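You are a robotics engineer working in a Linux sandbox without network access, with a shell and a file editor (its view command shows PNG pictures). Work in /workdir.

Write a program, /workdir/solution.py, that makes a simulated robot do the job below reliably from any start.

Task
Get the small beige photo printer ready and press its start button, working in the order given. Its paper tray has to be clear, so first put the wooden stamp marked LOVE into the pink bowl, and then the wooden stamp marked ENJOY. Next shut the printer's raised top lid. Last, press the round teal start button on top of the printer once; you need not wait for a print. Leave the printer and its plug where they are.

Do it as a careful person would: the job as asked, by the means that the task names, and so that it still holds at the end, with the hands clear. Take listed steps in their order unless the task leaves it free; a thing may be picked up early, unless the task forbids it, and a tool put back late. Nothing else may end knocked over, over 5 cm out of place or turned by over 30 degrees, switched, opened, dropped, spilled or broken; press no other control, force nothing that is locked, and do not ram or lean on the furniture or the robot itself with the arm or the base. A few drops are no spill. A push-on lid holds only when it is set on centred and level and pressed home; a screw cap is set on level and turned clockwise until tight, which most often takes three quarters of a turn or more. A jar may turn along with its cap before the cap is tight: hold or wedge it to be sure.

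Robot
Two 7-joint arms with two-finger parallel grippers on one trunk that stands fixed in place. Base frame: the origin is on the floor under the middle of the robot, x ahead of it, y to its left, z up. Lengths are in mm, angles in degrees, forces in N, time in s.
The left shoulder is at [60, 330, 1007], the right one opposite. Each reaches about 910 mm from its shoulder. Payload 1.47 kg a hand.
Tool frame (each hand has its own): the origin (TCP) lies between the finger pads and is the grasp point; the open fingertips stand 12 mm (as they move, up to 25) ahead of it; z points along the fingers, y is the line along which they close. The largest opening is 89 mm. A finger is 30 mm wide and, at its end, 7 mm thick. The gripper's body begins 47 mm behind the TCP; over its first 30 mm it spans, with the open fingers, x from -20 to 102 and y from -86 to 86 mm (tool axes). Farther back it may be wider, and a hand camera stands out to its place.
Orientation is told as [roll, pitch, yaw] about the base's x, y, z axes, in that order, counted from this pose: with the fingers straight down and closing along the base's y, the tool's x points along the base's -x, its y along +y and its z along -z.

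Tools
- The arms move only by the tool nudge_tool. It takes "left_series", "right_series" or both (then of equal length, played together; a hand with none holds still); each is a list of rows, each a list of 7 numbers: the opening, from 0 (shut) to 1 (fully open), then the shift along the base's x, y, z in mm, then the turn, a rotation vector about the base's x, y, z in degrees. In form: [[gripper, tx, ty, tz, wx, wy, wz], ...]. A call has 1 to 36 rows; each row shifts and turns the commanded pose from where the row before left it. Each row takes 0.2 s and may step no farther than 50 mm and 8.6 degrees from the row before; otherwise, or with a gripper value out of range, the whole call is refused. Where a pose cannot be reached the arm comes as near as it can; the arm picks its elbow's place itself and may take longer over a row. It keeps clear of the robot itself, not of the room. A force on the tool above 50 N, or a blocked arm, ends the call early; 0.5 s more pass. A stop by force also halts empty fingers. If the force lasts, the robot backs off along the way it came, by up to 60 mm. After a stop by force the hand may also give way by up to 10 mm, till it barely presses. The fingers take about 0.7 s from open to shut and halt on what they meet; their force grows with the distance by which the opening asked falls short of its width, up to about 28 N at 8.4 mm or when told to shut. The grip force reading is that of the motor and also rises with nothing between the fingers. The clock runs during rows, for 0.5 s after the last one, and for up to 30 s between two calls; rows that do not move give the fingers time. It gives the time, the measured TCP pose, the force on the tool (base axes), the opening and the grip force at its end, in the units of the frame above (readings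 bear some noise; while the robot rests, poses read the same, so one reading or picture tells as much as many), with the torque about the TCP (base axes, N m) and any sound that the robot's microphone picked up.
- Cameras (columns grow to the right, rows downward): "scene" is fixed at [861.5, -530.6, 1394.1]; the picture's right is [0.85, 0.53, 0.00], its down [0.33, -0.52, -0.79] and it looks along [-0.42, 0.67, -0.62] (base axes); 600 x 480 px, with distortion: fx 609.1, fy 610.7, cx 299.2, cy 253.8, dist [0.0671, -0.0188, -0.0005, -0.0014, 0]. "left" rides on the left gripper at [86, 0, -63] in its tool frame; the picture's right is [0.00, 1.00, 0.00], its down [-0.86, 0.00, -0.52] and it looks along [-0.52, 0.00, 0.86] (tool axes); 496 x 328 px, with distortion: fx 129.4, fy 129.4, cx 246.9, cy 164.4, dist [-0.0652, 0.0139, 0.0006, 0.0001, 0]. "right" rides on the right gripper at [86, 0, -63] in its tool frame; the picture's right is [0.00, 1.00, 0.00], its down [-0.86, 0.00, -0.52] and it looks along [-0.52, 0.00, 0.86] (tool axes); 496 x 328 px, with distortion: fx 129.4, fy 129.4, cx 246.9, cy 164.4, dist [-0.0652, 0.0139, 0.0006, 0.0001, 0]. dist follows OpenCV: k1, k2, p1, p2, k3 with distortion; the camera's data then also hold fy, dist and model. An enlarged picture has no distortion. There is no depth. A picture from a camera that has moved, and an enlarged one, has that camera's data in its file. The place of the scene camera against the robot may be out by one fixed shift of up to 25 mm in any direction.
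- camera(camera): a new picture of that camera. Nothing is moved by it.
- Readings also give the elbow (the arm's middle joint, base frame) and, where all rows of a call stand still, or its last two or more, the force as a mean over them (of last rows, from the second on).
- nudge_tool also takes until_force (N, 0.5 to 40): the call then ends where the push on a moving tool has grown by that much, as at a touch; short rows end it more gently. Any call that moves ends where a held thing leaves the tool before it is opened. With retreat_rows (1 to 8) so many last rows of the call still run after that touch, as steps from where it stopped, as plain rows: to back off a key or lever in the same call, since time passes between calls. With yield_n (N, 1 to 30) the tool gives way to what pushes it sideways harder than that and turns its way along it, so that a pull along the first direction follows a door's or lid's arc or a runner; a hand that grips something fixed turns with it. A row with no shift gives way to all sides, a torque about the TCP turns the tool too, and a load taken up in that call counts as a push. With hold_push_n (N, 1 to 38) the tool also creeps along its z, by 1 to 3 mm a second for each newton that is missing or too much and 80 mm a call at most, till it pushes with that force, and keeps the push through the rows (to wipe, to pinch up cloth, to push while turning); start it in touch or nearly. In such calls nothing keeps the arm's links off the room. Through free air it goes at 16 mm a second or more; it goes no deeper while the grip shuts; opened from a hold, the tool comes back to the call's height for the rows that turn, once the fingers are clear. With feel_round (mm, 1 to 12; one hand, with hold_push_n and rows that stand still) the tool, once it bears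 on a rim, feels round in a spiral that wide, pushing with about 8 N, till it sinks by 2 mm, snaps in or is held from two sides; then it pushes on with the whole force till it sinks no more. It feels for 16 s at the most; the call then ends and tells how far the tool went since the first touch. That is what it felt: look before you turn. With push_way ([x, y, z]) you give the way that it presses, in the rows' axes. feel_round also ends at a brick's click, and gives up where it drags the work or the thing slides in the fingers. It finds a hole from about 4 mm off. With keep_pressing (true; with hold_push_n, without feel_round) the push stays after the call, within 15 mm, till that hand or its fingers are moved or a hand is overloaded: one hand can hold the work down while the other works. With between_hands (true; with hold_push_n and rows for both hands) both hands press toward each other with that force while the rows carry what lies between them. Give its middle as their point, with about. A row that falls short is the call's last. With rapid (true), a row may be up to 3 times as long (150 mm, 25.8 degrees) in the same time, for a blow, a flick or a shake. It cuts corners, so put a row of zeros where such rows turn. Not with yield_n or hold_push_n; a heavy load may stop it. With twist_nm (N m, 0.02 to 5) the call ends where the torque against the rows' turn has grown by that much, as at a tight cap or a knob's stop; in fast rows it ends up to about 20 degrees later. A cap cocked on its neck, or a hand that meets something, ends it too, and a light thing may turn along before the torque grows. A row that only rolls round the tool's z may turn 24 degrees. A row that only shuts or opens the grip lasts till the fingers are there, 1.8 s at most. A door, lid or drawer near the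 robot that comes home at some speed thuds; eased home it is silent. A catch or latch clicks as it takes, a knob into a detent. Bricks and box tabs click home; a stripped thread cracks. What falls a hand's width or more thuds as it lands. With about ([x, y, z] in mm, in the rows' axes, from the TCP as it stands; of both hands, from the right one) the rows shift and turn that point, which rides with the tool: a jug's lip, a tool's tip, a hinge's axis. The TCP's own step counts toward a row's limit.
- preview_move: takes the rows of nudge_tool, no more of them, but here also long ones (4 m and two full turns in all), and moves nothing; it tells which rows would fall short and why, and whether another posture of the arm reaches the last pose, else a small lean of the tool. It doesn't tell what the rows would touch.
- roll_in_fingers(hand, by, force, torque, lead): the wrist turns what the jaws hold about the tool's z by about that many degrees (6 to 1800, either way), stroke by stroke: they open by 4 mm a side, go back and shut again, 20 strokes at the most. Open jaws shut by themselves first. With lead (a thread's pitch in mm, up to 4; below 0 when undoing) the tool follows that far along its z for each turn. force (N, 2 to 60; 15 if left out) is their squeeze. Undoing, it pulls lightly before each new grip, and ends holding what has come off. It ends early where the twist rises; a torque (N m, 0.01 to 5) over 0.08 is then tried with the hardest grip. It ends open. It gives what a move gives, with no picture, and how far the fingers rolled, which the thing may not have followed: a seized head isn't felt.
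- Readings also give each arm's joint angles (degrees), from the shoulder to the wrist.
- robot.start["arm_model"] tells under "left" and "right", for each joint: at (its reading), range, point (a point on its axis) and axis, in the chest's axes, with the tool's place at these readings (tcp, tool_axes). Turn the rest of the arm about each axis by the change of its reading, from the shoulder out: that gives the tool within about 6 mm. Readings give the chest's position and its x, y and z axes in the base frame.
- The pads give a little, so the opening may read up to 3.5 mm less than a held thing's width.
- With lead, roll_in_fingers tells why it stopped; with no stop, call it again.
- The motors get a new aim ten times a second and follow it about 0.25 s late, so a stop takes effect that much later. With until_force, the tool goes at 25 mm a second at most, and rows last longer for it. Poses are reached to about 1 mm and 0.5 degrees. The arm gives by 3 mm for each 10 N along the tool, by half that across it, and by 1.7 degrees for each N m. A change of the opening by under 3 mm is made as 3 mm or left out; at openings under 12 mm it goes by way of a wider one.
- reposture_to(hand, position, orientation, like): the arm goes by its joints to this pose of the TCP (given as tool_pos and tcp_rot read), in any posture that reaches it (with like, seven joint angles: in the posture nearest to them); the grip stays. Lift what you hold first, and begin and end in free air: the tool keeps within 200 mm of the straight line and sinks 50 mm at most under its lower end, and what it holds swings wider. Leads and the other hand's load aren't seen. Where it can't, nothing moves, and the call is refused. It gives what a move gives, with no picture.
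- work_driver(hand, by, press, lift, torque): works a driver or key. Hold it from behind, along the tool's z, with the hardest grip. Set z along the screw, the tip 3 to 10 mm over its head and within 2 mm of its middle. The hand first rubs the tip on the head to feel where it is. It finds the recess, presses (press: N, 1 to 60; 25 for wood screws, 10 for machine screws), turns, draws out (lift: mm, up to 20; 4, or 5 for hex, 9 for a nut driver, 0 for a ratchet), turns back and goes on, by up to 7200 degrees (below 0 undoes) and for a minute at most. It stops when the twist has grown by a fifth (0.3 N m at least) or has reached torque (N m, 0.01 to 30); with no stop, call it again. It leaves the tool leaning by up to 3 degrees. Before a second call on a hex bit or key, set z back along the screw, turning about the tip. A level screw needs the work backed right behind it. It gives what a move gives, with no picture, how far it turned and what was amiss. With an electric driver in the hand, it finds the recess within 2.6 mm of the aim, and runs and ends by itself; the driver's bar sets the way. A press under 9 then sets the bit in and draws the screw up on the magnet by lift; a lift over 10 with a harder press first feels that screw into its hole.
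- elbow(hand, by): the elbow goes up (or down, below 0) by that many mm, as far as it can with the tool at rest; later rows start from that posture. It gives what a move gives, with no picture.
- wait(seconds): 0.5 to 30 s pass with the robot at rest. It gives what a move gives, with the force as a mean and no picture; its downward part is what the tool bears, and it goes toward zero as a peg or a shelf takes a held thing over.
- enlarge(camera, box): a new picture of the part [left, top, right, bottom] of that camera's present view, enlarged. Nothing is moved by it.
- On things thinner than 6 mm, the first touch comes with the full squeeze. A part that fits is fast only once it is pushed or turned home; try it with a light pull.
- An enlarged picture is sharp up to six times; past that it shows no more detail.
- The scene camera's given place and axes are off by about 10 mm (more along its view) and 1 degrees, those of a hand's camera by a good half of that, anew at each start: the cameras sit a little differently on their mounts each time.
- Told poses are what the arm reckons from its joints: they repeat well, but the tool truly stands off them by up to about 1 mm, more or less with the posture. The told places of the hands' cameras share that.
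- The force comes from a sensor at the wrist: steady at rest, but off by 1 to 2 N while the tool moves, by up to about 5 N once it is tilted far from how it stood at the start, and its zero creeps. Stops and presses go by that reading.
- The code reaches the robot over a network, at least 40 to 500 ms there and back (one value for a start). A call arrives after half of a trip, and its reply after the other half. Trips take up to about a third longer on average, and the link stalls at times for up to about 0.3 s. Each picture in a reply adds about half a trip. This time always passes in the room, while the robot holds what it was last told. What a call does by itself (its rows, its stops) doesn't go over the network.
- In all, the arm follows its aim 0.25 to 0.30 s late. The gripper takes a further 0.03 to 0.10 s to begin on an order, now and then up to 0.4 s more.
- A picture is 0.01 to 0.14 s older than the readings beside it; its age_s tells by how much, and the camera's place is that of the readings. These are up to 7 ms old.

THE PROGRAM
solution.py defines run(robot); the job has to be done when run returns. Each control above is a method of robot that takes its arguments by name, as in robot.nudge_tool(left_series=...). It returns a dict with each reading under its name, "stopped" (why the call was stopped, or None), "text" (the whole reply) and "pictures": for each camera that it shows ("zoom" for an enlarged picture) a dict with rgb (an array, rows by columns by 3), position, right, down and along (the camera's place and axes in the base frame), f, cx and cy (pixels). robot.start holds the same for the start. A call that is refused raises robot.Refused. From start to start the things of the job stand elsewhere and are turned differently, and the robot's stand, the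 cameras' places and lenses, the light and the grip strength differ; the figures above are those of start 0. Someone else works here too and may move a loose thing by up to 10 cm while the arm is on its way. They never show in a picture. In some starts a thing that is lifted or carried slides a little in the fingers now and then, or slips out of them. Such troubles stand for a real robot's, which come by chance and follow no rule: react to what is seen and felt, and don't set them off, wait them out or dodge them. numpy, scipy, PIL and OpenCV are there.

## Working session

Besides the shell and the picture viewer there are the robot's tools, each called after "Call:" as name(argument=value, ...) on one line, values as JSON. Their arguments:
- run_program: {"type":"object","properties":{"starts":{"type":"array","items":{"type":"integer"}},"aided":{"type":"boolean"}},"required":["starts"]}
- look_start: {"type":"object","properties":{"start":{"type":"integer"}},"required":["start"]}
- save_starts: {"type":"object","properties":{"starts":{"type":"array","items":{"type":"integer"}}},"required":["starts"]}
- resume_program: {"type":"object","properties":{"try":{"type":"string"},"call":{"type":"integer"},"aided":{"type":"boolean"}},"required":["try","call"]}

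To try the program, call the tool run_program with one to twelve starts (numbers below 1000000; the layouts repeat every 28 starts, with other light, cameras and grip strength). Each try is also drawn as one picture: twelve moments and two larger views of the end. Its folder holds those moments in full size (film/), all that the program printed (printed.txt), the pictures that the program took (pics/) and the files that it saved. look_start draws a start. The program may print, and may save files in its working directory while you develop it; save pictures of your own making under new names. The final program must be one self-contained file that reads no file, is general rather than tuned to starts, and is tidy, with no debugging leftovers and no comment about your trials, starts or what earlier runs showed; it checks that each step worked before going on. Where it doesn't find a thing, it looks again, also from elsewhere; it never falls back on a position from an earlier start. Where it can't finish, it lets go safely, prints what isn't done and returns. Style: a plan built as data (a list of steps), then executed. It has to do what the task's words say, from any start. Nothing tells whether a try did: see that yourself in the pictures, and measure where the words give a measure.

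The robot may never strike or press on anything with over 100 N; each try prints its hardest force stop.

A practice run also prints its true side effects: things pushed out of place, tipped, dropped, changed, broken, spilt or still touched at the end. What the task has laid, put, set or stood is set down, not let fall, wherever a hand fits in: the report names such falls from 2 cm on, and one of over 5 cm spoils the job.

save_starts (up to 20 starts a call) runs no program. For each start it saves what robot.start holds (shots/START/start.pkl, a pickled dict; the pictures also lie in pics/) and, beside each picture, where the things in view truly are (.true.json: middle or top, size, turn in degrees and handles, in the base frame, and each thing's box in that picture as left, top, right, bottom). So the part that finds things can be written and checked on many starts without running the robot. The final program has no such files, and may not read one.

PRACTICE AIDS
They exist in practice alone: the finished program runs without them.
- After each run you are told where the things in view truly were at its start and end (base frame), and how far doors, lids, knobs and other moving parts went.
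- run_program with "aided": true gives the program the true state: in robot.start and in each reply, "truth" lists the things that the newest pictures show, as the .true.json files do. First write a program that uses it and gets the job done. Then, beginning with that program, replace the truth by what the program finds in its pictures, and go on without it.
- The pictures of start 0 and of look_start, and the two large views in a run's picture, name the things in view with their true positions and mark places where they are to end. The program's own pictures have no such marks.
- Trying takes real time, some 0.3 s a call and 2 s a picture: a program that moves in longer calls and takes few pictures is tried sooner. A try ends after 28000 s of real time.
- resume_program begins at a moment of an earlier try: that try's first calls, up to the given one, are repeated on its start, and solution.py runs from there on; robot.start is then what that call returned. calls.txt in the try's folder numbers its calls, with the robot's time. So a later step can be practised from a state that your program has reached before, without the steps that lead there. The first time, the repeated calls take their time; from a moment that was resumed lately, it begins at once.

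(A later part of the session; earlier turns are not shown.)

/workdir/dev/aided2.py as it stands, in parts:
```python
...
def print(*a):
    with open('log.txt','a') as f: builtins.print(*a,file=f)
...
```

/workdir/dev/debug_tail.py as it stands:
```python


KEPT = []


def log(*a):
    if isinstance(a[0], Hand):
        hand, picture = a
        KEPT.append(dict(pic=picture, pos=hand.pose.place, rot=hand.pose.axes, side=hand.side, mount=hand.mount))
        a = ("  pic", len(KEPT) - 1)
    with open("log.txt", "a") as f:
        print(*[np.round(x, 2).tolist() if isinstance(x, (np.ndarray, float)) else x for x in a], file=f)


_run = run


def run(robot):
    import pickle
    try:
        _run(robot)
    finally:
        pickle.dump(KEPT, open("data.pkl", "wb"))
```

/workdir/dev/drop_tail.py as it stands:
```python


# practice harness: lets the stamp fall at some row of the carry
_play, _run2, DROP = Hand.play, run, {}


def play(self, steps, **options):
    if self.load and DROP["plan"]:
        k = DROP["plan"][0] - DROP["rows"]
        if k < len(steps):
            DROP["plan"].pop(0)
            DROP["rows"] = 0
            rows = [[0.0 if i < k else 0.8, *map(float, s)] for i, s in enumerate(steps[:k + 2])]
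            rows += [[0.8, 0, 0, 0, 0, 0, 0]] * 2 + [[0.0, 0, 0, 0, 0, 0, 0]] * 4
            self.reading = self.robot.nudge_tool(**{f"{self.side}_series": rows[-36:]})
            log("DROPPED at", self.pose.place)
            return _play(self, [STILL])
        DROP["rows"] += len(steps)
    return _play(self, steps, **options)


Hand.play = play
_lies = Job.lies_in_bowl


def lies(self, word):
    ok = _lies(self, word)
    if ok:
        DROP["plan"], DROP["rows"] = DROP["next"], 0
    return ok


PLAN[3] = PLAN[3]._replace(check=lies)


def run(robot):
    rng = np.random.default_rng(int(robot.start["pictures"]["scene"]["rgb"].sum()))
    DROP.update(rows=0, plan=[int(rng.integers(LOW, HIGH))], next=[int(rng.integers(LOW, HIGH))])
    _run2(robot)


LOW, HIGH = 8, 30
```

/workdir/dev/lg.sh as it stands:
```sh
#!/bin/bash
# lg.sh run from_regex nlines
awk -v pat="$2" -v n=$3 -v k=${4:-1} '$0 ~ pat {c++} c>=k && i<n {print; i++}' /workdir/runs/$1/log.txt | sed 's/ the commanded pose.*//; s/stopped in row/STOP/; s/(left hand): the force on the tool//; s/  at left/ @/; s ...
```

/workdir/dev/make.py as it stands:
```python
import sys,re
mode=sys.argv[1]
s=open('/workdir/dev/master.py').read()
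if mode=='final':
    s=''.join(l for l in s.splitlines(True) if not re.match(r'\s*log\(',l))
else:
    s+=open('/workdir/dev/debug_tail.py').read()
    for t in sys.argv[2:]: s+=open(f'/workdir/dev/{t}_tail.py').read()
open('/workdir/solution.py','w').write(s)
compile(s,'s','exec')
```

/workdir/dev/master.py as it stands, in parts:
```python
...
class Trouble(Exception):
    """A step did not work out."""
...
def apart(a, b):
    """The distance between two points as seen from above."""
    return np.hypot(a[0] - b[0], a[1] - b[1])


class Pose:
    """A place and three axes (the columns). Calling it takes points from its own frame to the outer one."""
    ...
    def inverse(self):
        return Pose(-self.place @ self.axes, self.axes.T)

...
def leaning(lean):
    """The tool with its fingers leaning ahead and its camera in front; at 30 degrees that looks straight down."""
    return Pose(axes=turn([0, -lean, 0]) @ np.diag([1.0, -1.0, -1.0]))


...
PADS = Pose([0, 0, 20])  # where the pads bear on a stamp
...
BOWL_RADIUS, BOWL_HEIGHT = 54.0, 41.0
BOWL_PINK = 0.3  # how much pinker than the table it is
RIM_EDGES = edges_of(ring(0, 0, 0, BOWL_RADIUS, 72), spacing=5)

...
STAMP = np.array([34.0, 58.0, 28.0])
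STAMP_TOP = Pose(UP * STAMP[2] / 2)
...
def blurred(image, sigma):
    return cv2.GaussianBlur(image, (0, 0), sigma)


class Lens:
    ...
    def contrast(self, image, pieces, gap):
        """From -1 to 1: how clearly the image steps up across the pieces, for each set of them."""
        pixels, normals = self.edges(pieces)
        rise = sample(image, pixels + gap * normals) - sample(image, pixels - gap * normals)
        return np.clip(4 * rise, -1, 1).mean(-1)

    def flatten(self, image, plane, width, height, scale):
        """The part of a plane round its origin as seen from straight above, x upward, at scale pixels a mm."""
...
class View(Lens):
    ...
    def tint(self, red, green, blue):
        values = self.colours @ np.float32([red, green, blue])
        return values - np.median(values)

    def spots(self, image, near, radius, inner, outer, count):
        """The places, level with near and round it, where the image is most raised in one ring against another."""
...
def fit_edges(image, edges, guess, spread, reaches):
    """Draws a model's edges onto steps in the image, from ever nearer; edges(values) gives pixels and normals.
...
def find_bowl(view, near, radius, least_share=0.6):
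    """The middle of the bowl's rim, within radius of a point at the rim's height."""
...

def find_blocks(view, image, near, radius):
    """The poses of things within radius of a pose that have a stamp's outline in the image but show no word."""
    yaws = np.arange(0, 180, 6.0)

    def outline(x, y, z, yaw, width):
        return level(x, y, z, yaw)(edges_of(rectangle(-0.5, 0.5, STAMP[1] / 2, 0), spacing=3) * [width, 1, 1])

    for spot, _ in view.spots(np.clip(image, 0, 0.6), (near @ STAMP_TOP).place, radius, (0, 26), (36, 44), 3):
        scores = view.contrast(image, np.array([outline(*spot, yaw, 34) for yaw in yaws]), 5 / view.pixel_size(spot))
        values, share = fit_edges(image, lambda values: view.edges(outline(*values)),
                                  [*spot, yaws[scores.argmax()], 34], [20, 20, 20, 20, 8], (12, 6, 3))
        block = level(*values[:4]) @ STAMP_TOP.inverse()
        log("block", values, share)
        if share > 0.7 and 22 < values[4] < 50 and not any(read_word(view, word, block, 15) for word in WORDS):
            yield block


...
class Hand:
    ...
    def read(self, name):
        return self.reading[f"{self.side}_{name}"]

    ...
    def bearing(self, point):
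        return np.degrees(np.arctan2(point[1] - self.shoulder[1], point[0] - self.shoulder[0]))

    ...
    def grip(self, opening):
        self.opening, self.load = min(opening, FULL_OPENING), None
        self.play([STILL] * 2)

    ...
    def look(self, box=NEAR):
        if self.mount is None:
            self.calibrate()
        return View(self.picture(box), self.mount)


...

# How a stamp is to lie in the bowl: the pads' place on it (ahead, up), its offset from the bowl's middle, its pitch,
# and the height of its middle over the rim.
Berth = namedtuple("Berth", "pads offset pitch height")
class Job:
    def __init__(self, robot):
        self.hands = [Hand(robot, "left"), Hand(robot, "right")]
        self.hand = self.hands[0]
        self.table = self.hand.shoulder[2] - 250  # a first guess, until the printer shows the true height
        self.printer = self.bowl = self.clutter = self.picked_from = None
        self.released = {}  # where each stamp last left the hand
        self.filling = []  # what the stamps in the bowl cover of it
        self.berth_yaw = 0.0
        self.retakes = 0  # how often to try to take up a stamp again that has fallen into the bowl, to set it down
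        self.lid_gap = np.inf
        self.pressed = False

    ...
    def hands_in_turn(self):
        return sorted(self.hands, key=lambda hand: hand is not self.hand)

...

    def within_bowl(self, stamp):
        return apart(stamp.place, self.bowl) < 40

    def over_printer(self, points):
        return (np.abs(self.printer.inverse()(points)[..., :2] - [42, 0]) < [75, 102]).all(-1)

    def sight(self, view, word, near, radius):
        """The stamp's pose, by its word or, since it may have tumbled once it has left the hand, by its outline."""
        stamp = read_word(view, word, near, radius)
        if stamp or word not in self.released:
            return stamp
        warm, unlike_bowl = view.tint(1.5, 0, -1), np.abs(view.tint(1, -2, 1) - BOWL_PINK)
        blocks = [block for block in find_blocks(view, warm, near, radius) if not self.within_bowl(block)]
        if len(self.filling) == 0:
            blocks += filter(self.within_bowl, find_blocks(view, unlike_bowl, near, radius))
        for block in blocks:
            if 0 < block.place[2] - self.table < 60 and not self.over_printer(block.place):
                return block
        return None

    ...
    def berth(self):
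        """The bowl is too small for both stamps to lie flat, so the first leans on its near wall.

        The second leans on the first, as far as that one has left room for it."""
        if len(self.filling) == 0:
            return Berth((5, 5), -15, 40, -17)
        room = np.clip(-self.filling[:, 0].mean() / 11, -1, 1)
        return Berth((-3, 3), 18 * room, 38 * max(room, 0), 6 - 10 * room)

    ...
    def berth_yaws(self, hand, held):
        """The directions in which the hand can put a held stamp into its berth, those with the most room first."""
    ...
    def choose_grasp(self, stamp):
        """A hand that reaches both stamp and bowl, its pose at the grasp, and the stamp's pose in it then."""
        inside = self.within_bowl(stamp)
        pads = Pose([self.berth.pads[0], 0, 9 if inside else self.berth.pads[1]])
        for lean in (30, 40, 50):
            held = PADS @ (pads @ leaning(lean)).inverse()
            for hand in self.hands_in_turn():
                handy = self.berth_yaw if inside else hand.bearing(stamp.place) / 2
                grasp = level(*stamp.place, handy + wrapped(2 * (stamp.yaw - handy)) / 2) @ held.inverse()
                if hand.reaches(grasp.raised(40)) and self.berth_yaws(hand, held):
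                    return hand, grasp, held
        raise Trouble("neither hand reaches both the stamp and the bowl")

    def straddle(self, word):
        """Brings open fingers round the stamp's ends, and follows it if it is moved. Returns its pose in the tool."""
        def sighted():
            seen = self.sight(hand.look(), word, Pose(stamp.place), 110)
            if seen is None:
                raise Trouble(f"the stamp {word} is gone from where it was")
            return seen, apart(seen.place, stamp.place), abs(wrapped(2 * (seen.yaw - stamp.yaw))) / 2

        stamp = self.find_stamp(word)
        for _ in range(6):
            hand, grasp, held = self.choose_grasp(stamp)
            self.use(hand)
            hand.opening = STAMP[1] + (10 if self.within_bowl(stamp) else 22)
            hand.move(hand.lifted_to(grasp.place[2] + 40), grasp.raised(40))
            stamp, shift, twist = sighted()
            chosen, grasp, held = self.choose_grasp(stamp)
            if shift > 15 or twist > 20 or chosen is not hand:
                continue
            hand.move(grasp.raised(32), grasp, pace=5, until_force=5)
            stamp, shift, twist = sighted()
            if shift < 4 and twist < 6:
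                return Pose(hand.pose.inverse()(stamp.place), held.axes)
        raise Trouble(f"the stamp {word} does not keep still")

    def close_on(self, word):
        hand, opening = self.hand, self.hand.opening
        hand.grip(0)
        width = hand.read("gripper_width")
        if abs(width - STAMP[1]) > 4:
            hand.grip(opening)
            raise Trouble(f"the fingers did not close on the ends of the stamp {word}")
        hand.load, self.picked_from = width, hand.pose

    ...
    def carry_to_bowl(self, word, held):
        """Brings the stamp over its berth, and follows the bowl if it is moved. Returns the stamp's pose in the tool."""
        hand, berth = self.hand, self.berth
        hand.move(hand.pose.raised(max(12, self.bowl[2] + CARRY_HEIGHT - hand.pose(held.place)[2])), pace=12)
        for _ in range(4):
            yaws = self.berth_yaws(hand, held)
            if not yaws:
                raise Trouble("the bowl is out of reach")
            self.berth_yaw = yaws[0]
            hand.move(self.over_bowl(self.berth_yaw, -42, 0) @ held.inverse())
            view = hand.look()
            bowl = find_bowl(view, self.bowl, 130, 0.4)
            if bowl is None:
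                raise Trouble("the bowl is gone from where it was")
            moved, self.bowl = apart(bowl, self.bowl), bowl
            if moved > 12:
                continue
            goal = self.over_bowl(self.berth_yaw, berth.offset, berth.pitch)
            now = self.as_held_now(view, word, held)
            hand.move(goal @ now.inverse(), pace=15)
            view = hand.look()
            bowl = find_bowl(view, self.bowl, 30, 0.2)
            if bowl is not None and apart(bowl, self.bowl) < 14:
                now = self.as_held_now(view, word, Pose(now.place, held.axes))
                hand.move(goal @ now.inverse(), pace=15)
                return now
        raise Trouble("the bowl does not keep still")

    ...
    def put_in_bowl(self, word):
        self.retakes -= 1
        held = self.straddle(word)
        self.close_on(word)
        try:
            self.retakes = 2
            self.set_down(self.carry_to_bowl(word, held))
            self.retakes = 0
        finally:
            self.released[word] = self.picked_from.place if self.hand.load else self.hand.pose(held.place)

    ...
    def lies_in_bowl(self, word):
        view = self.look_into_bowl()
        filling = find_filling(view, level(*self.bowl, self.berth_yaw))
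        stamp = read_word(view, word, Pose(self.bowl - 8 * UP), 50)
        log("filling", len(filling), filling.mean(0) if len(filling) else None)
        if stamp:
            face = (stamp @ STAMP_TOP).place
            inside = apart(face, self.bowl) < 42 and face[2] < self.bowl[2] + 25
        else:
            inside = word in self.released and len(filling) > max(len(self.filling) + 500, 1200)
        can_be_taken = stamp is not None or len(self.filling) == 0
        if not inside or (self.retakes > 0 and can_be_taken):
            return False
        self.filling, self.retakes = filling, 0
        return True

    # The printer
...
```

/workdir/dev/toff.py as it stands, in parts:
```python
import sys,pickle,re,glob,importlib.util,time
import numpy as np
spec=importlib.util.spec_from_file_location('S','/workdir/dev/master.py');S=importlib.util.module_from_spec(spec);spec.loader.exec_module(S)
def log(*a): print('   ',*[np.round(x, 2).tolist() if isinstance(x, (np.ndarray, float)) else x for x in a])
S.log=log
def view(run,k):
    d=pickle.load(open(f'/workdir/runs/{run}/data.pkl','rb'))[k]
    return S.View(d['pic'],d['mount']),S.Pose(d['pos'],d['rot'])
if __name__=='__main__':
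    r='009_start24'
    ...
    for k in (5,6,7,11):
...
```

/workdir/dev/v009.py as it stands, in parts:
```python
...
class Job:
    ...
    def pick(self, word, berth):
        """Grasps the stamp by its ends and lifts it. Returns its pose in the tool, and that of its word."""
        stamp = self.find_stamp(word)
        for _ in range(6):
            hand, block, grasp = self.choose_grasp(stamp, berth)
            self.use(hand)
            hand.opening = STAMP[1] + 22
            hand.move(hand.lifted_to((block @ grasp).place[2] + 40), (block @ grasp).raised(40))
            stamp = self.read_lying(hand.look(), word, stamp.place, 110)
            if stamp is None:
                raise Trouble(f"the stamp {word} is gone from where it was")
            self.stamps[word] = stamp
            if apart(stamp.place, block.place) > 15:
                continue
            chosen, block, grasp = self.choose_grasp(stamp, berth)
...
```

View /tmp/m.png

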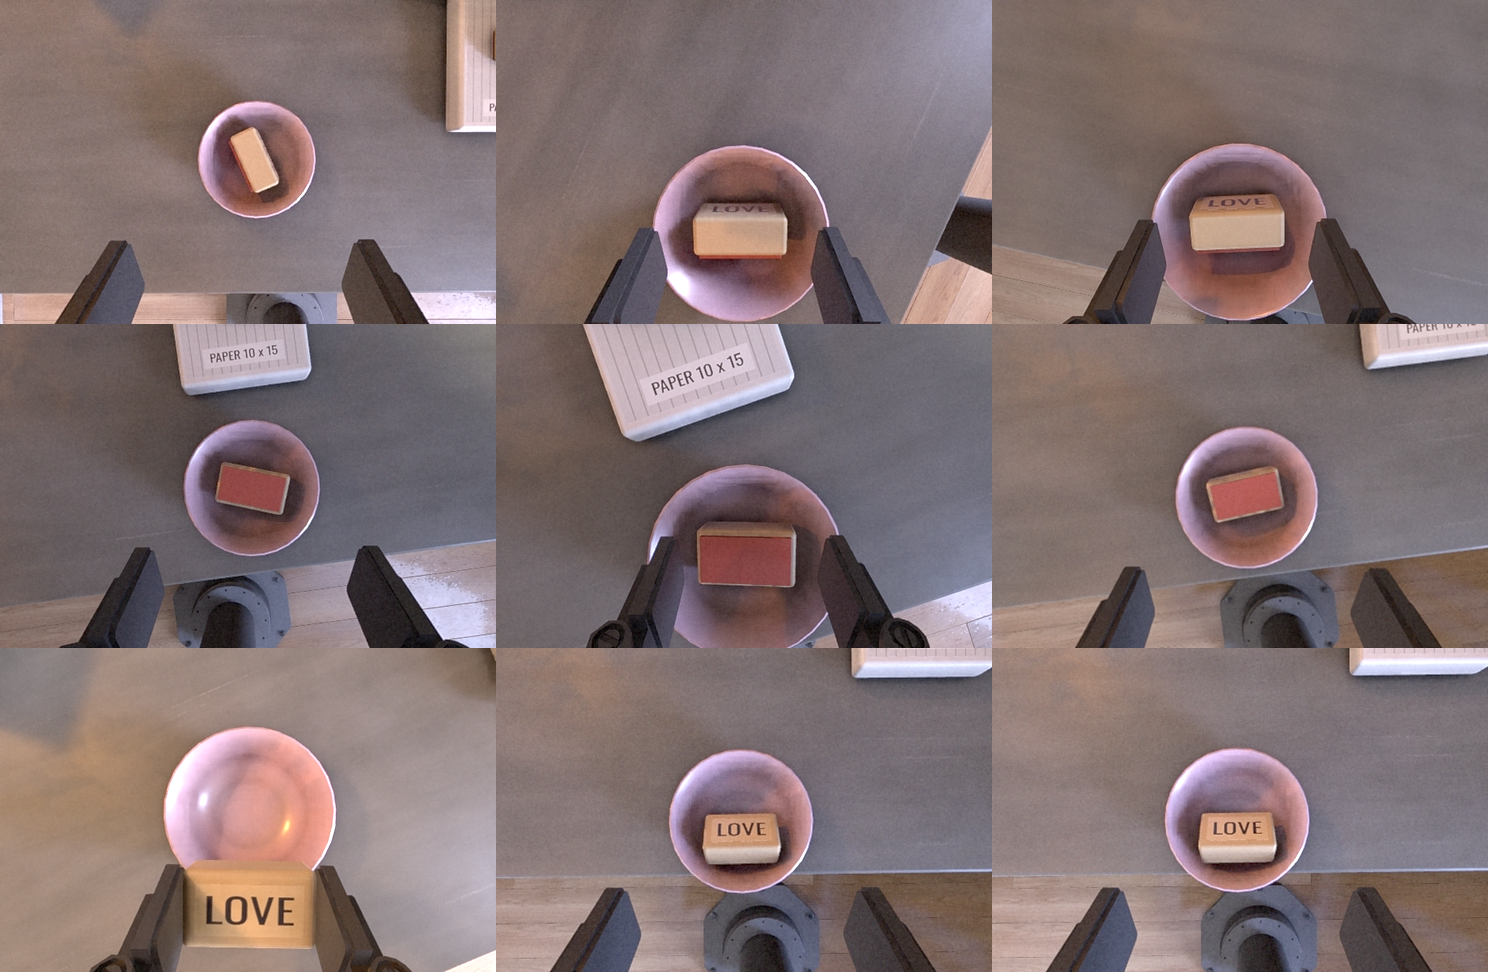

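```bash
cd /workdir
python3 - <<'EOF'
p='/workdir/dev/master.py'; s=open(p).read()
def rep(a,b):
    global s
    assert s.count(a)==1,(s.count(a),a)
    s=s.replace(a,b)
rep('''def find_blocks(view, image, near, radius):
    """The poses of things within radius of a pose that have a stamp's outline in the image but show no word."""
''','''def find_blocks(view, near, radius):
    """The poses of things within radius of a pose that have a stamp's colour and outline but show no word."""
    warm = view.tint(1.5, 0, -1)
''')
rep('''view.spots(np.clip(image, 0, 0.6), (near''','''view.spots(np.clip(warm, 0, 0.6), (near''')
rep('''        scores = view.contrast(image, np.array''','''        scores = view.contrast(warm, np.array''')
rep('''fit_edges(image, lambda''','''fit_edges(warm, lambda''')
rep('''        warm, unlike_bowl = view.tint(1.5, 0, -1), np.abs(view.tint(1, -2, 1) - BOWL_PINK)
        blocks = [block for block in find_blocks(view, warm, near, radius) if not self.within_bowl(block)]
        if len(self.filling) == 0:
            blocks += filter(self.within_bowl, find_blocks(view, unlike_bowl, near, radius))
        for block in blocks:
            if 0 < block.place[2] - self.table < 60 and not self.over_printer(block.place):
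                return block
''','''        for block in find_blocks(view, near, radius):
            in_the_open = apart(block.place, self.bowl) > 40 and not self.over_printer(block.place)
            if in_the_open and 0 < block.place[2] - self.table < 60:
                return block
''')
rep('''    def within_bowl(self, stamp):
        return apart(stamp.place, self.bowl) < 40

''','')
rep('''BOWL_PINK = 0.3  # how much pinker than the table it is
''','')
rep('''        inside = self.within_bowl(stamp)
        pads = Pose([self.berth.pads[0], 0, 9 if inside else self.berth.pads[1]])
        for lean in (30, 40, 50):
            held = PADS @ (pads @ leaning(lean)).inverse()
            for hand in self.hands_in_turn():
                handy = self.berth_yaw if inside else hand.bearing(stamp.place) / 2
''','''        for lean in (30, 40, 50):
            held = PADS @ (Pose(self.berth.pads) @ leaning(lean)).inverse()
            for hand in self.hands_in_turn():
                handy = hand.bearing(stamp.place) / 2
''')
rep("Berth((5, 5),","Berth((5, 0, 5),")
rep("Berth((-3, 3),","Berth((-3, 0, 3),")
rep('''# How a stamp is to lie in the bowl: the pads' place on it (ahead, up), its offset from the bowl's middle, its pitch,
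# and the height of its middle over the rim.''','''# How a stamp is to lie in the bowl: the pads' place on it, its offset from the bowl's middle, its pitch, and the
# height of its middle over the rim.''')
rep("STAMP[1] + (10 if self.within_bowl(stamp) else 22)","STAMP[1] + 22")
rep('''        hand.grip(0)
''','''        hand.grip(STAMP[1] - 12)  # enough for the full squeeze, without the jaws snapping shut if it slips out
''')
rep('''            seen = self.sight(hand.look(), word, Pose(stamp.place), 110)
            if seen is None:
                raise Trouble(f"the stamp {word} is gone from where it was")
''','''            seen = self.sight(hand.look(), word, Pose(stamp.place), 110)
            if seen is None and word not in self.released:
                raise Trouble(f"the stamp {word} is gone from where it was")
            seen = seen or stamp  # a tumbled one shows its outline well only from farther off
''')
rep('''        self.retakes -= 1
''','')
rep('''            self.retakes = 2
''','')
rep('''            self.retakes = 0
        finally''','''        finally''')
rep('''        self.retakes = 0  # how often to try to take up a stamp again that has fallen into the bowl, to set it down
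''','')
rep('''            face = (stamp @ STAMP_TOP).place
            inside = apart(face, self.bowl) < 42 and face[2] < self.bowl[2] + 25
''','''            offset = apart(stamp.place, self.bowl)
            inside = offset < 40 and stamp.place[2] < self.bowl[2] + 22 - 0.4 * offset
''')
rep("len(filling) > max(len(self.filling) + 500, 1200)","len(filling) > len(self.filling) + 600")
rep('''        can_be_taken = stamp is not None or len(self.filling) == 0
        if not inside or (self.retakes > 0 and can_be_taken):
            return False
        self.filling, self.retakes = filling, 0
        return True
''','''        if inside:
            self.filling = filling
        return inside
''')
rep('''        for _ in range(4):
            yaws = self.berth_yaws(hand, held)''','''        for approach in range(5):
            yaws = self.berth_yaws(hand, held)''')
rep('''            if bowl is not None and apart(bowl, self.bowl) < 14:
''','''            if approach > 1 if bowl is None else apart(bowl, self.bowl) < 14:  # the stamp may hide most of the bowl
''')
open(p,'w').write(s)
p='/workdir/dev/drop_tail.py'; s=open(p).read()
rep("[[0.0 if i < k else 0.8,","[[self.opening / 89 if i < k else 0.8,")
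rep("[[0.0, 0, 0, 0, 0, 0, 0]] * 4","[[self.opening / 89, 0, 0, 0, 0, 0, 0]] * 3")
open(p,'w').write(s)
EOF
python3 - <<'EOF'
import sys; sys.path.insert(0,'/workdir/dev')
from toff import *
for r,k,b in [('013_start55',8,[473,-121,801]),('013_start56',32,[516,95,801]),('013_start53',10,[587,125,801]),('012_start48',7,[594,305,801])]:
    v,_=view(r,k)
    b=S.find_bowl(v,np.array(b,float),60)
    f=v.flatten(S.blurred(v.tint(1,-2,1),1.5),S.Pose(b),100,100,1)
    print(r,np.round(np.percentile(f[20:80,20:80],[1,10,30,50,70,90,99]),2), np.round(f[45:55,45:55].mean(),2))
EOF
dev/lg.sh 013_start55 "put the stamp ENJOY" 30 2 | grep -E "bowl|pic|TROU|ENJOY"
```

```text
    bowl [474.86, -120.18] 0.23 1.0
013_start55 [0.06 0.16 0.26 0.29 0.59 0.7  0.72] 0.67
    bowl [515.73, 94.87] 0.23 1.0
013_start56 [0.05 0.16 0.25 0.28 0.56 0.69 0.71] 0.68
    bowl [587.4, 123.84] 0.22 1.0
013_start53 [-0.12 -0.11 -0.08  0.18  0.23  0.49  0.67] -0.1
    bowl [593.98, 305.8] 0.24 1.0
012_start48 [-0.07  0.19  0.27  0.31  0.34  0.37  0.44] 0.32
== put the stamp ENJOY into the bowl
  pic 22
flat ENJOY [455.44, -117.19, 794.25] -17.48 0.7
tilted ENJOY [445.71, -115.63, 804.14] -15.12 [0.75, -0.12, 0.65] 0.98
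  pic 23
flat ENJOY [455.44, -117.24, 795.78] -18.51 0.79
tilted ENJOY [445.13, -115.41, 804.33] -15.24 [0.76, -0.12, 0.63] 0.98
  pic 24
flat ENJOY [455.06, -117.08, 797.14] -19.11 0.82
tilted ENJOY [444.98, -115.44, 804.06] -15.11 [0.76, -0.12, 0.64] 0.99
  pic 25
bowl [472.81, -119.63] 0.17 0.78
flat ENJOY [442.05, -115.69, 829.71] -10.65 0.83
tilted ENJOY [431.93, -115.48, 836.14] -7.13 [0.75, -0.01, 0.66] 0.99
  pic 26
bowl [476.59, -118.69] 0.06 0.24
bowl [503.33, -90.8] 0.0 0.17
bowl [503.33, -90.8] 0.0 0.17
  pic 27
bowl [471.92, -119.91] 0.17 0.75
flat ENJOY [439.84, -115.82, 828.46] -11.98 0.84
```

```bash
cd /workdir && python3 - <<'EOF'
p='/workdir/dev/master.py'; s=open(p).read()
a='''            if approach > 1 if bowl is None else apart(bowl, self.bowl) < 14:  # the stamp may hide most of the bowl
'''
b='''            hidden = bowl is None and approach > 1  # by the stamp, since it has turned up unmoved before
            if hidden or (bowl is not None and apart(bowl, self.bowl) < 14):
'''
assert a in s
open(p,'w').write(s.replace(a,b))
EOF
python3 dev/make.py debug drop
```

```text
(no output)
```

Call:
run_program(starts=[53,54,55,56,57,58,59,60])

```text
start 53: the program ran to its end; ended at 137 s after 76 calls; force stops 0; side effects: love stamp was let fall 5 cm into its place; picture: runs/014_start53/film.png
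truly, at the start (base frame, mm): love stamp middle [640.0, -130.0, 799.0], turned -90.0 degrees; pink bead bowl middle [587.0, 125.0, 780.0], turned 10.0 degrees; enjoy stamp middle [695.0, -130.0, 799.0], turned -90.0 degrees; printer lid middle [839.0, -130.0, 859.0], turned to 44.7 degrees (shut 0.0, open 100.0); print key middle [776.0, -192.0, 831.0], slid to -0.0 (shut 0.0, open 3.0)
truly, at the end (base frame, mm): love stamp middle [588.0, 124.0, 783.0], turned -138.0 degrees; pink bead bowl middle [587.0, 124.0, 780.0], turned 10.0 degrees; enjoy stamp middle [570.0, 140.0, 807.0], turned -135.0 degrees; printer lid middle [827.0, -130.0, 832.0], turned to -0.0 degrees (shut 0.0, open 100.0); print key middle [776.0, -192.0, 831.0], slid to -0.0 (shut 0.0, open 3.0)
truly, parts that move: printer lid turns from 0 (shut) to 100 (open) degrees: 44.7 at the start, -0 to 44.7 on the way, -0 at the end; print key slides from 0 (shut) to 3 (open) mm: -0 at the start, -0 to 3 on the way, -0 at the end; pink page turns from 0 (shut) to 186 (open) degrees: 10.6 at the start, 10.6 to 10.6 on the way, 10.6 at the end; teal page turns from 0 (shut) to 182 (open) degrees: 6.8 at the start, 6.8 to 6.8 on the way, 6.8 at the end; gold dotted page turns from 0 (shut) to 178 (open) degrees: 3.2 at the start, 3.2 to 3.2 on the way, 3.2 at the end; album cover turns from 0 (shut) to 194 (open) degrees: 139.3 at the start, 139.3 to 139.3 on the way, 139.3 at the end
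Trying to put the stamp LOVE into the bowl: the stamp slipped out of the fingers.
Done.

start 54: the program ran to its end; ended at 234 s after 101 calls; force stops 0; side effects: none; picture: runs/014_start54/film.png
truly, at the start (base frame, mm): love stamp middle [640.0, -80.0, 799.0], turned -90.0 degrees; pink bead bowl middle [502.0, 217.0, 780.0], turned 174.0 degrees; enjoy stamp middle [695.0, -80.0, 799.0], turned -90.0 degrees; printer lid middle [839.0, -80.0, 859.0], turned to 44.7 degrees (shut 0.0, open 100.0); print key middle [776.0, -142.0, 831.0], slid to -0.0 (shut 0.0, open 3.0)
truly, at the end (base frame, mm): love stamp middle [499.0, 216.0, 781.0], turned -79.0 degrees; pink bead bowl middle [502.0, 217.0, 780.0], turned 174.0 degrees; enjoy stamp middle [472.0, 216.0, 807.0], turned -84.0 degrees; printer lid middle [827.0, -80.0, 832.0], turned to -0.0 degrees (shut 0.0, open 100.0); print key middle [776.0, -142.0, 831.0], slid to -0.0 (shut 0.0, open 3.0)
truly, parts that move: printer lid turns from 0 (shut) to 100 (open) degrees: 44.7 at the start, -0 to 44.7 on the way, -0 at the end; print key slides from 0 (shut) to 3 (open) mm: -0 at the start, -0 to 3 on the way, -0 at the end; pink page turns from 0 (shut) to 186 (open) degrees: 10.6 at the start, 10.6 to 10.6 on the way, 10.6 at the end; teal page turns from 0 (shut) to 182 (open) degrees: 6.8 at the start, 6.8 to 6.8 on the way, 6.8 at the end; gold dotted page turns from 0 (shut) to 178 (open) degrees: 3.2 at the start, 3.2 to 3.2 on the way, 3.2 at the end; album cover turns from 0 (shut) to 194 (open) degrees: 139.3 at the start, 139.3 to 139.3 on the way, 139.3 at the end
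Trying to put the stamp LOVE into the bowl: the stamp slipped out of the fingers.
Trying to put the stamp LOVE into the bowl: the left hand was stopped on its way.
Trying to put the stamp ENJOY into the bowl: the stamp slipped out of the fingers.
Done.

start 55: the program ran to its end; ended at 112 s after 64 calls; force stops 0; side effects: love stamp was let fall 5 cm into its place; picture: runs/014_start55/film.png
truly, at the start (base frame, mm): love stamp middle [590.0, -130.0, 799.0], turned -90.0 degrees; pink bead bowl middle [473.0, -121.0, 780.0], turned 138.0 degrees; enjoy stamp middle [645.0, -130.0, 799.0], turned -90.0 degrees; printer lid middle [789.0, -130.0, 859.0], turned to 44.7 degrees (shut 0.0, open 100.0); print key middle [726.0, -192.0, 831.0], slid to -0.0 (shut 0.0, open 3.0); blank chipboard tag middle [738.0, -340.0, 764.0], turned -87.0 degrees; photo printer middle [698.0, -130.0, 794.0], turned -90.0 degrees; blank chipboard tag middle [742.0, -435.0, 764.0], turned -92.0 degrees; ink ribbon cassette middle [779.0, -130.0, 814.0], turned -90.0 degrees; photo printer cord middle [822.0, -256.0, 781.0]; craft mat middle [780.0, -435.0, 761.0], turned -90.0 degrees; album cover middle [802.0, 248.0, 822.0], turned to 139.3 degrees (shut 0.0, open 194.0); blank chipboard tag middle [746.0, -530.0, 764.0], turned -85.0 degrees
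truly, at the end (base frame, mm): love stamp middle [474.0, -123.0, 782.0], turned -99.0 degrees; pink bead bowl middle [474.0, -121.0, 780.0], turned 138.0 degrees; enjoy stamp middle [444.0, -117.0, 806.0], turned -98.0 degrees; printer lid middle [777.0, -130.0, 832.0], turned to -0.0 degrees (shut 0.0, open 100.0); print key middle [726.0, -192.0, 831.0], slid to -0.0 (shut 0.0, open 3.0)
truly, parts that move: printer lid turns from 0 (shut) to 100 (open) degrees: 44.7 at the start, -0 to 44.7 on the way, -0 at the end; print key slides from 0 (shut) to 3 (open) mm: -0 at the start, -0 to 3 on the way, -0 at the end; album cover turns from 0 (shut) to 194 (open) degrees: 139.3 at the start, 139.3 to 139.3 on the way, 139.3 at the end; pink page turns from 0 (shut) to 186 (open) degrees: 10.6 at the start, 10.6 to 10.6 on the way, 10.6 at the end; teal page turns from 0 (shut) to 182 (open) degrees: 6.8 at the start, 6.8 to 6.8 on the way, 6.8 at the end; gold dotted page turns from 0 (shut) to 178 (open) degrees: 3.2 at the start, 3.2 to 3.2 on the way, 3.2 at the end
Trying to put the stamp LOVE into the bowl: the stamp slipped out of the fingers.
Trying to put the stamp ENJOY into the bowl: the stamp slipped out of the fingers.
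Done.

start 56: the program ran to its end; ended at 127 s after 70 calls; force stops 0; side effects: stamp love was dropped, not set down; love stamp was let fall 5 cm into its place; picture: runs/014_start56/film.png
truly, at the start (base frame, mm): love stamp middle [640.0, -80.0, 799.0], turned -90.0 degrees; pink bead bowl middle [516.0, 95.0, 780.0], turned -46.0 degrees; enjoy stamp middle [695.0, -80.0, 799.0], turned -90.0 degrees; printer lid middle [839.0, -80.0, 859.0], turned to 44.7 degrees (shut 0.0, open 100.0); print key middle [776.0, -142.0, 831.0], slid to -0.0 (shut 0.0, open 3.0)
truly, at the end (base frame, mm): love stamp middle [513.0, 95.0, 782.0], turned -95.0 degrees; pink bead bowl middle [516.0, 95.0, 780.0], turned -46.0 degrees; enjoy stamp middle [539.0, 97.0, 807.0], turned -92.0 degrees; printer lid middle [827.0, -80.0, 832.0], turned to -0.0 degrees (shut 0.0, open 100.0); print key middle [776.0, -142.0, 831.0], slid to -0.0 (shut 0.0, open 3.0)
truly, parts that move: printer lid turns from 0 (shut) to 100 (open) degrees: 44.7 at the start, -0 to 44.7 on the way, -0 at the end; print key slides from 0 (shut) to 3 (open) mm: -0 at the start, -0 to 3 on the way, -0 at the end; pink page turns from 0 (shut) to 186 (open) degrees: 10.6 at the start, 10.6 to 10.6 on the way, 10.6 at the end; teal page turns from 0 (shut) to 182 (open) degrees: 6.8 at the start, 6.8 to 6.8 on the way, 6.8 at the end; gold dotted page turns from 0 (shut) to 178 (open) degrees: 3.2 at the start, 3.2 to 3.2 on the way, 3.2 at the end; album cover turns from 0 (shut) to 194 (open) degrees: 139.3 at the start, 139.3 to 139.3 on the way, 139.3 at the end
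Trying to put the stamp LOVE into the bowl: the stamp slipped out of the fingers.
Trying to put the stamp ENJOY into the bowl: the stamp slipped out of the fingers.
Done.

start 57: the program ran to its end; ended at 182 s after 85 calls; force stops 0; side effects: enjoy stamp was let fall 3 cm into its place; picture: runs/014_start57/film.png
truly, at the start (base frame, mm): love stamp middle [640.0, -130.0, 799.0], turned -90.0 degrees; pink bead bowl middle [681.0, 249.0, 780.0], turned 89.0 degrees; enjoy stamp middle [695.0, -130.0, 799.0], turned -90.0 degrees; printer lid middle [839.0, -130.0, 859.0], turned to 44.7 degrees (shut 0.0, open 100.0); print key middle [776.0, -192.0, 831.0], slid to -0.0 (shut 0.0, open 3.0)
truly, at the end (base frame, mm): love stamp middle [675.0, 236.0, 784.0], turned -27.0 degrees; pink bead bowl middle [681.0, 249.0, 780.0], turned 89.0 degrees; enjoy stamp middle [688.0, 263.0, 795.0], turned -27.0 degrees; printer lid middle [827.0, -130.0, 832.0], turned to -0.0 degrees (shut 0.0, open 100.0); print key middle [776.0, -192.0, 831.0], slid to -0.0 (shut 0.0, open 3.0)
truly, parts that move: printer lid turns from 0 (shut) to 100 (open) degrees: 44.7 at the start, -0 to 44.7 on the way, -0 at the end; print key slides from 0 (shut) to 3 (open) mm: -0 at the start, -0 to 3 on the way, -0 at the end; pink page turns from 0 (shut) to 186 (open) degrees: 10.6 at the start, 10.6 to 10.6 on the way, 10.6 at the end; teal page turns from 0 (shut) to 182 (open) degrees: 6.8 at the start, 6.8 to 6.8 on the way, 6.8 at the end; gold dotted page turns from 0 (shut) to 178 (open) degrees: 3.2 at the start, 3.2 to 3.2 on the way, 3.2 at the end; album cover turns from 0 (shut) to 194 (open) degrees: 139.3 at the start, 139.3 to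 139.3 on the way, 139.3 at the end; lamp button slides from 0 (shut) to 4 (open) mm: -0 at the start, -0 to -0 on the way, -0 at the end
Trying to put the stamp LOVE into the bowl: the stamp slipped out of the fingers.
Trying to put the stamp ENJOY into the bowl: the stamp slipped out of the fingers.
Done.

start 58: the program ran to its end; ended at 153 s after 83 calls; force stops 0; side effects: stamp love was dropped, not set down; love stamp was let fall 5 cm into its place; picture: runs/014_start58/film.png
truly, at the start (base frame, mm): love stamp middle [640.0, -80.0, 799.0], turned -90.0 degrees; pink bead bowl middle [653.0, 173.0, 780.0], turned 118.0 degrees; enjoy stamp middle [695.0, -80.0, 799.0], turned -90.0 degrees; printer lid middle [839.0, -80.0, 859.0], turned to 44.7 degrees (shut 0.0, open 100.0); print key middle [776.0, -142.0, 831.0], slid to -0.0 (shut 0.0, open 3.0)
truly, at the end (base frame, mm): love stamp middle [652.0, 174.0, 782.0], turned -121.0 degrees; pink bead bowl middle [653.0, 173.0, 780.0], turned 118.0 degrees; enjoy stamp middle [651.0, 176.0, 816.0], turned -115.0 degrees; printer lid middle [827.0, -80.0, 832.0], turned to -0.0 degrees (shut 0.0, open 100.0); print key middle [776.0, -142.0, 831.0], slid to -0.0 (shut 0.0, open 3.0)
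truly, parts that move: printer lid turns from 0 (shut) to 100 (open) degrees: 44.7 at the start, -0 to 44.7 on the way, -0 at the end; print key slides from 0 (shut) to 3 (open) mm: -0 at the start, -0 to 3 on the way, -0 at the end; pink page turns from 0 (shut) to 186 (open) degrees: 10.6 at the start, 10.6 to 10.6 on the way, 10.6 at the end; gold dotted page turns from 0 (shut) to 178 (open) degrees: 3.2 at the start, 3.2 to 3.2 on the way, 3.2 at the end; album cover turns from 0 (shut) to 194 (open) degrees: 139.3 at the start, 139.3 to 139.3 on the way, 139.3 at the end; teal page turns from 0 (shut) to 182 (open) degrees: 6.8 at the start, 6.8 to 6.8 on the way, 6.8 at the end
Trying to put the stamp LOVE into the bowl: the stamp slipped out of the fingers.
Trying to put the stamp ENJOY into the bowl: the stamp slipped out of the fingers.
Done.

start 59: the program ran to its end; ended at 163 s after 84 calls; force stops 0; side effects: stamp love was dropped, not set down; love stamp was let fall 5 cm into its place; picture: runs/014_start59/film.png
truly, at the start (base frame, mm): love stamp middle [640.0, -30.0, 799.0], turned -90.0 degrees; pink bead bowl middle [588.0, 331.0, 780.0], turned 77.0 degrees; enjoy stamp middle [695.0, -30.0, 799.0], turned -90.0 degrees; printer lid middle [839.0, -30.0, 859.0], turned to 44.7 degrees (shut 0.0, open 100.0); print key middle [776.0, -92.0, 831.0], slid to -0.0 (shut 0.0, open 3.0)
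truly, at the end (base frame, mm): love stamp middle [576.0, 332.0, 784.0], turned -100.0 degrees; pink bead bowl middle [588.0, 331.0, 780.0], turned 78.0 degrees; enjoy stamp middle [609.0, 328.0, 795.0], turned -100.0 degrees; printer lid middle [827.0, -30.0, 832.0], turned to -0.0 degrees (shut 0.0, open 100.0); print key middle [776.0, -92.0, 831.0], slid to -0.0 (shut 0.0, open 3.0)
truly, parts that move: printer lid turns from 0 (shut) to 100 (open) degrees: 44.7 at the start, -0 to 44.7 on the way, -0 at the end; print key slides from 0 (shut) to 3 (open) mm: -0 at the start, -0 to 3 on the way, -0 at the end; pink page turns from 0 (shut) to 186 (open) degrees: 10.6 at the start, 10.6 to 10.6 on the way, 10.6 at the end; teal page turns from 0 (shut) to 182 (open) degrees: 6.8 at the start, 6.8 to 6.8 on the way, 6.8 at the end; gold dotted page turns from 0 (shut) to 178 (open) degrees: 3.2 at the start, 3.2 to 3.2 on the way, 3.2 at the end; album cover turns from 0 (shut) to 194 (open) degrees: 139.3 at the start, 139.3 to 139.3 on the way, 139.3 at the end
Trying to put the stamp LOVE into the bowl: the stamp slipped out of the fingers.
Trying to put the stamp ENJOY into the bowl: the stamp slipped out of the fingers.
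Done.

start 60: the program ran to its end; ended at 129 s after 69 calls; force stops 0; side effects: stamp love was dropped, not set down; love stamp was let fall 5 cm into its place; picture: runs/014_start60/film.png
truly, at the start (base frame, mm): love stamp middle [640.0, -130.0, 799.0], turned -90.0 degrees; pink bead bowl middle [679.0, 155.0, 780.0], turned 176.0 degrees; enjoy stamp middle [695.0, -130.0, 799.0], turned -90.0 degrees; printer lid middle [839.0, -130.0, 859.0], turned to 44.7 degrees (shut 0.0, open 100.0); print key middle [776.0, -192.0, 831.0], slid to -0.0 (shut 0.0, open 3.0)
truly, at the end (base frame, mm): love stamp middle [680.0, 154.0, 782.0], turned -106.0 degrees; pink bead bowl middle [680.0, 154.0, 780.0], turned 175.0 degrees; enjoy stamp middle [681.0, 158.0, 813.0], turned -116.0 degrees; printer lid middle [827.0, -130.0, 832.0], turned to -0.0 degrees (shut 0.0, open 100.0); print key middle [776.0, -192.0, 831.0], slid to -0.0 (shut 0.0, open 3.0)
truly, parts that move: printer lid turns from 0 (shut) to 100 (open) degrees: 44.7 at the start, -0 to 44.7 on the way, -0 at the end; print key slides from 0 (shut) to 3 (open) mm: -0 at the start, -0 to 3 on the way, -0 at the end; pink page turns from 0 (shut) to 186 (open) degrees: 10.6 at the start, 10.6 to 10.6 on the way, 10.6 at the end; teal page turns from 0 (shut) to 182 (open) degrees: 6.8 at the start, 6.8 to 6.8 on the way, 6.8 at the end; gold dotted page turns from 0 (shut) to 178 (open) degrees: 3.2 at the start, 3.2 to 3.2 on the way, 3.2 at the end; album cover turns from 0 (shut) to 194 (open) degrees: 139.3 at the start, 139.3 to 139.3 on the way, 139.3 at the end
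Trying to put the stamp LOVE into the bowl: the stamp slipped out of the fingers.
Trying to put the stamp ENJOY into the bowl: the stamp slipped out of the fingers.
Done.
```

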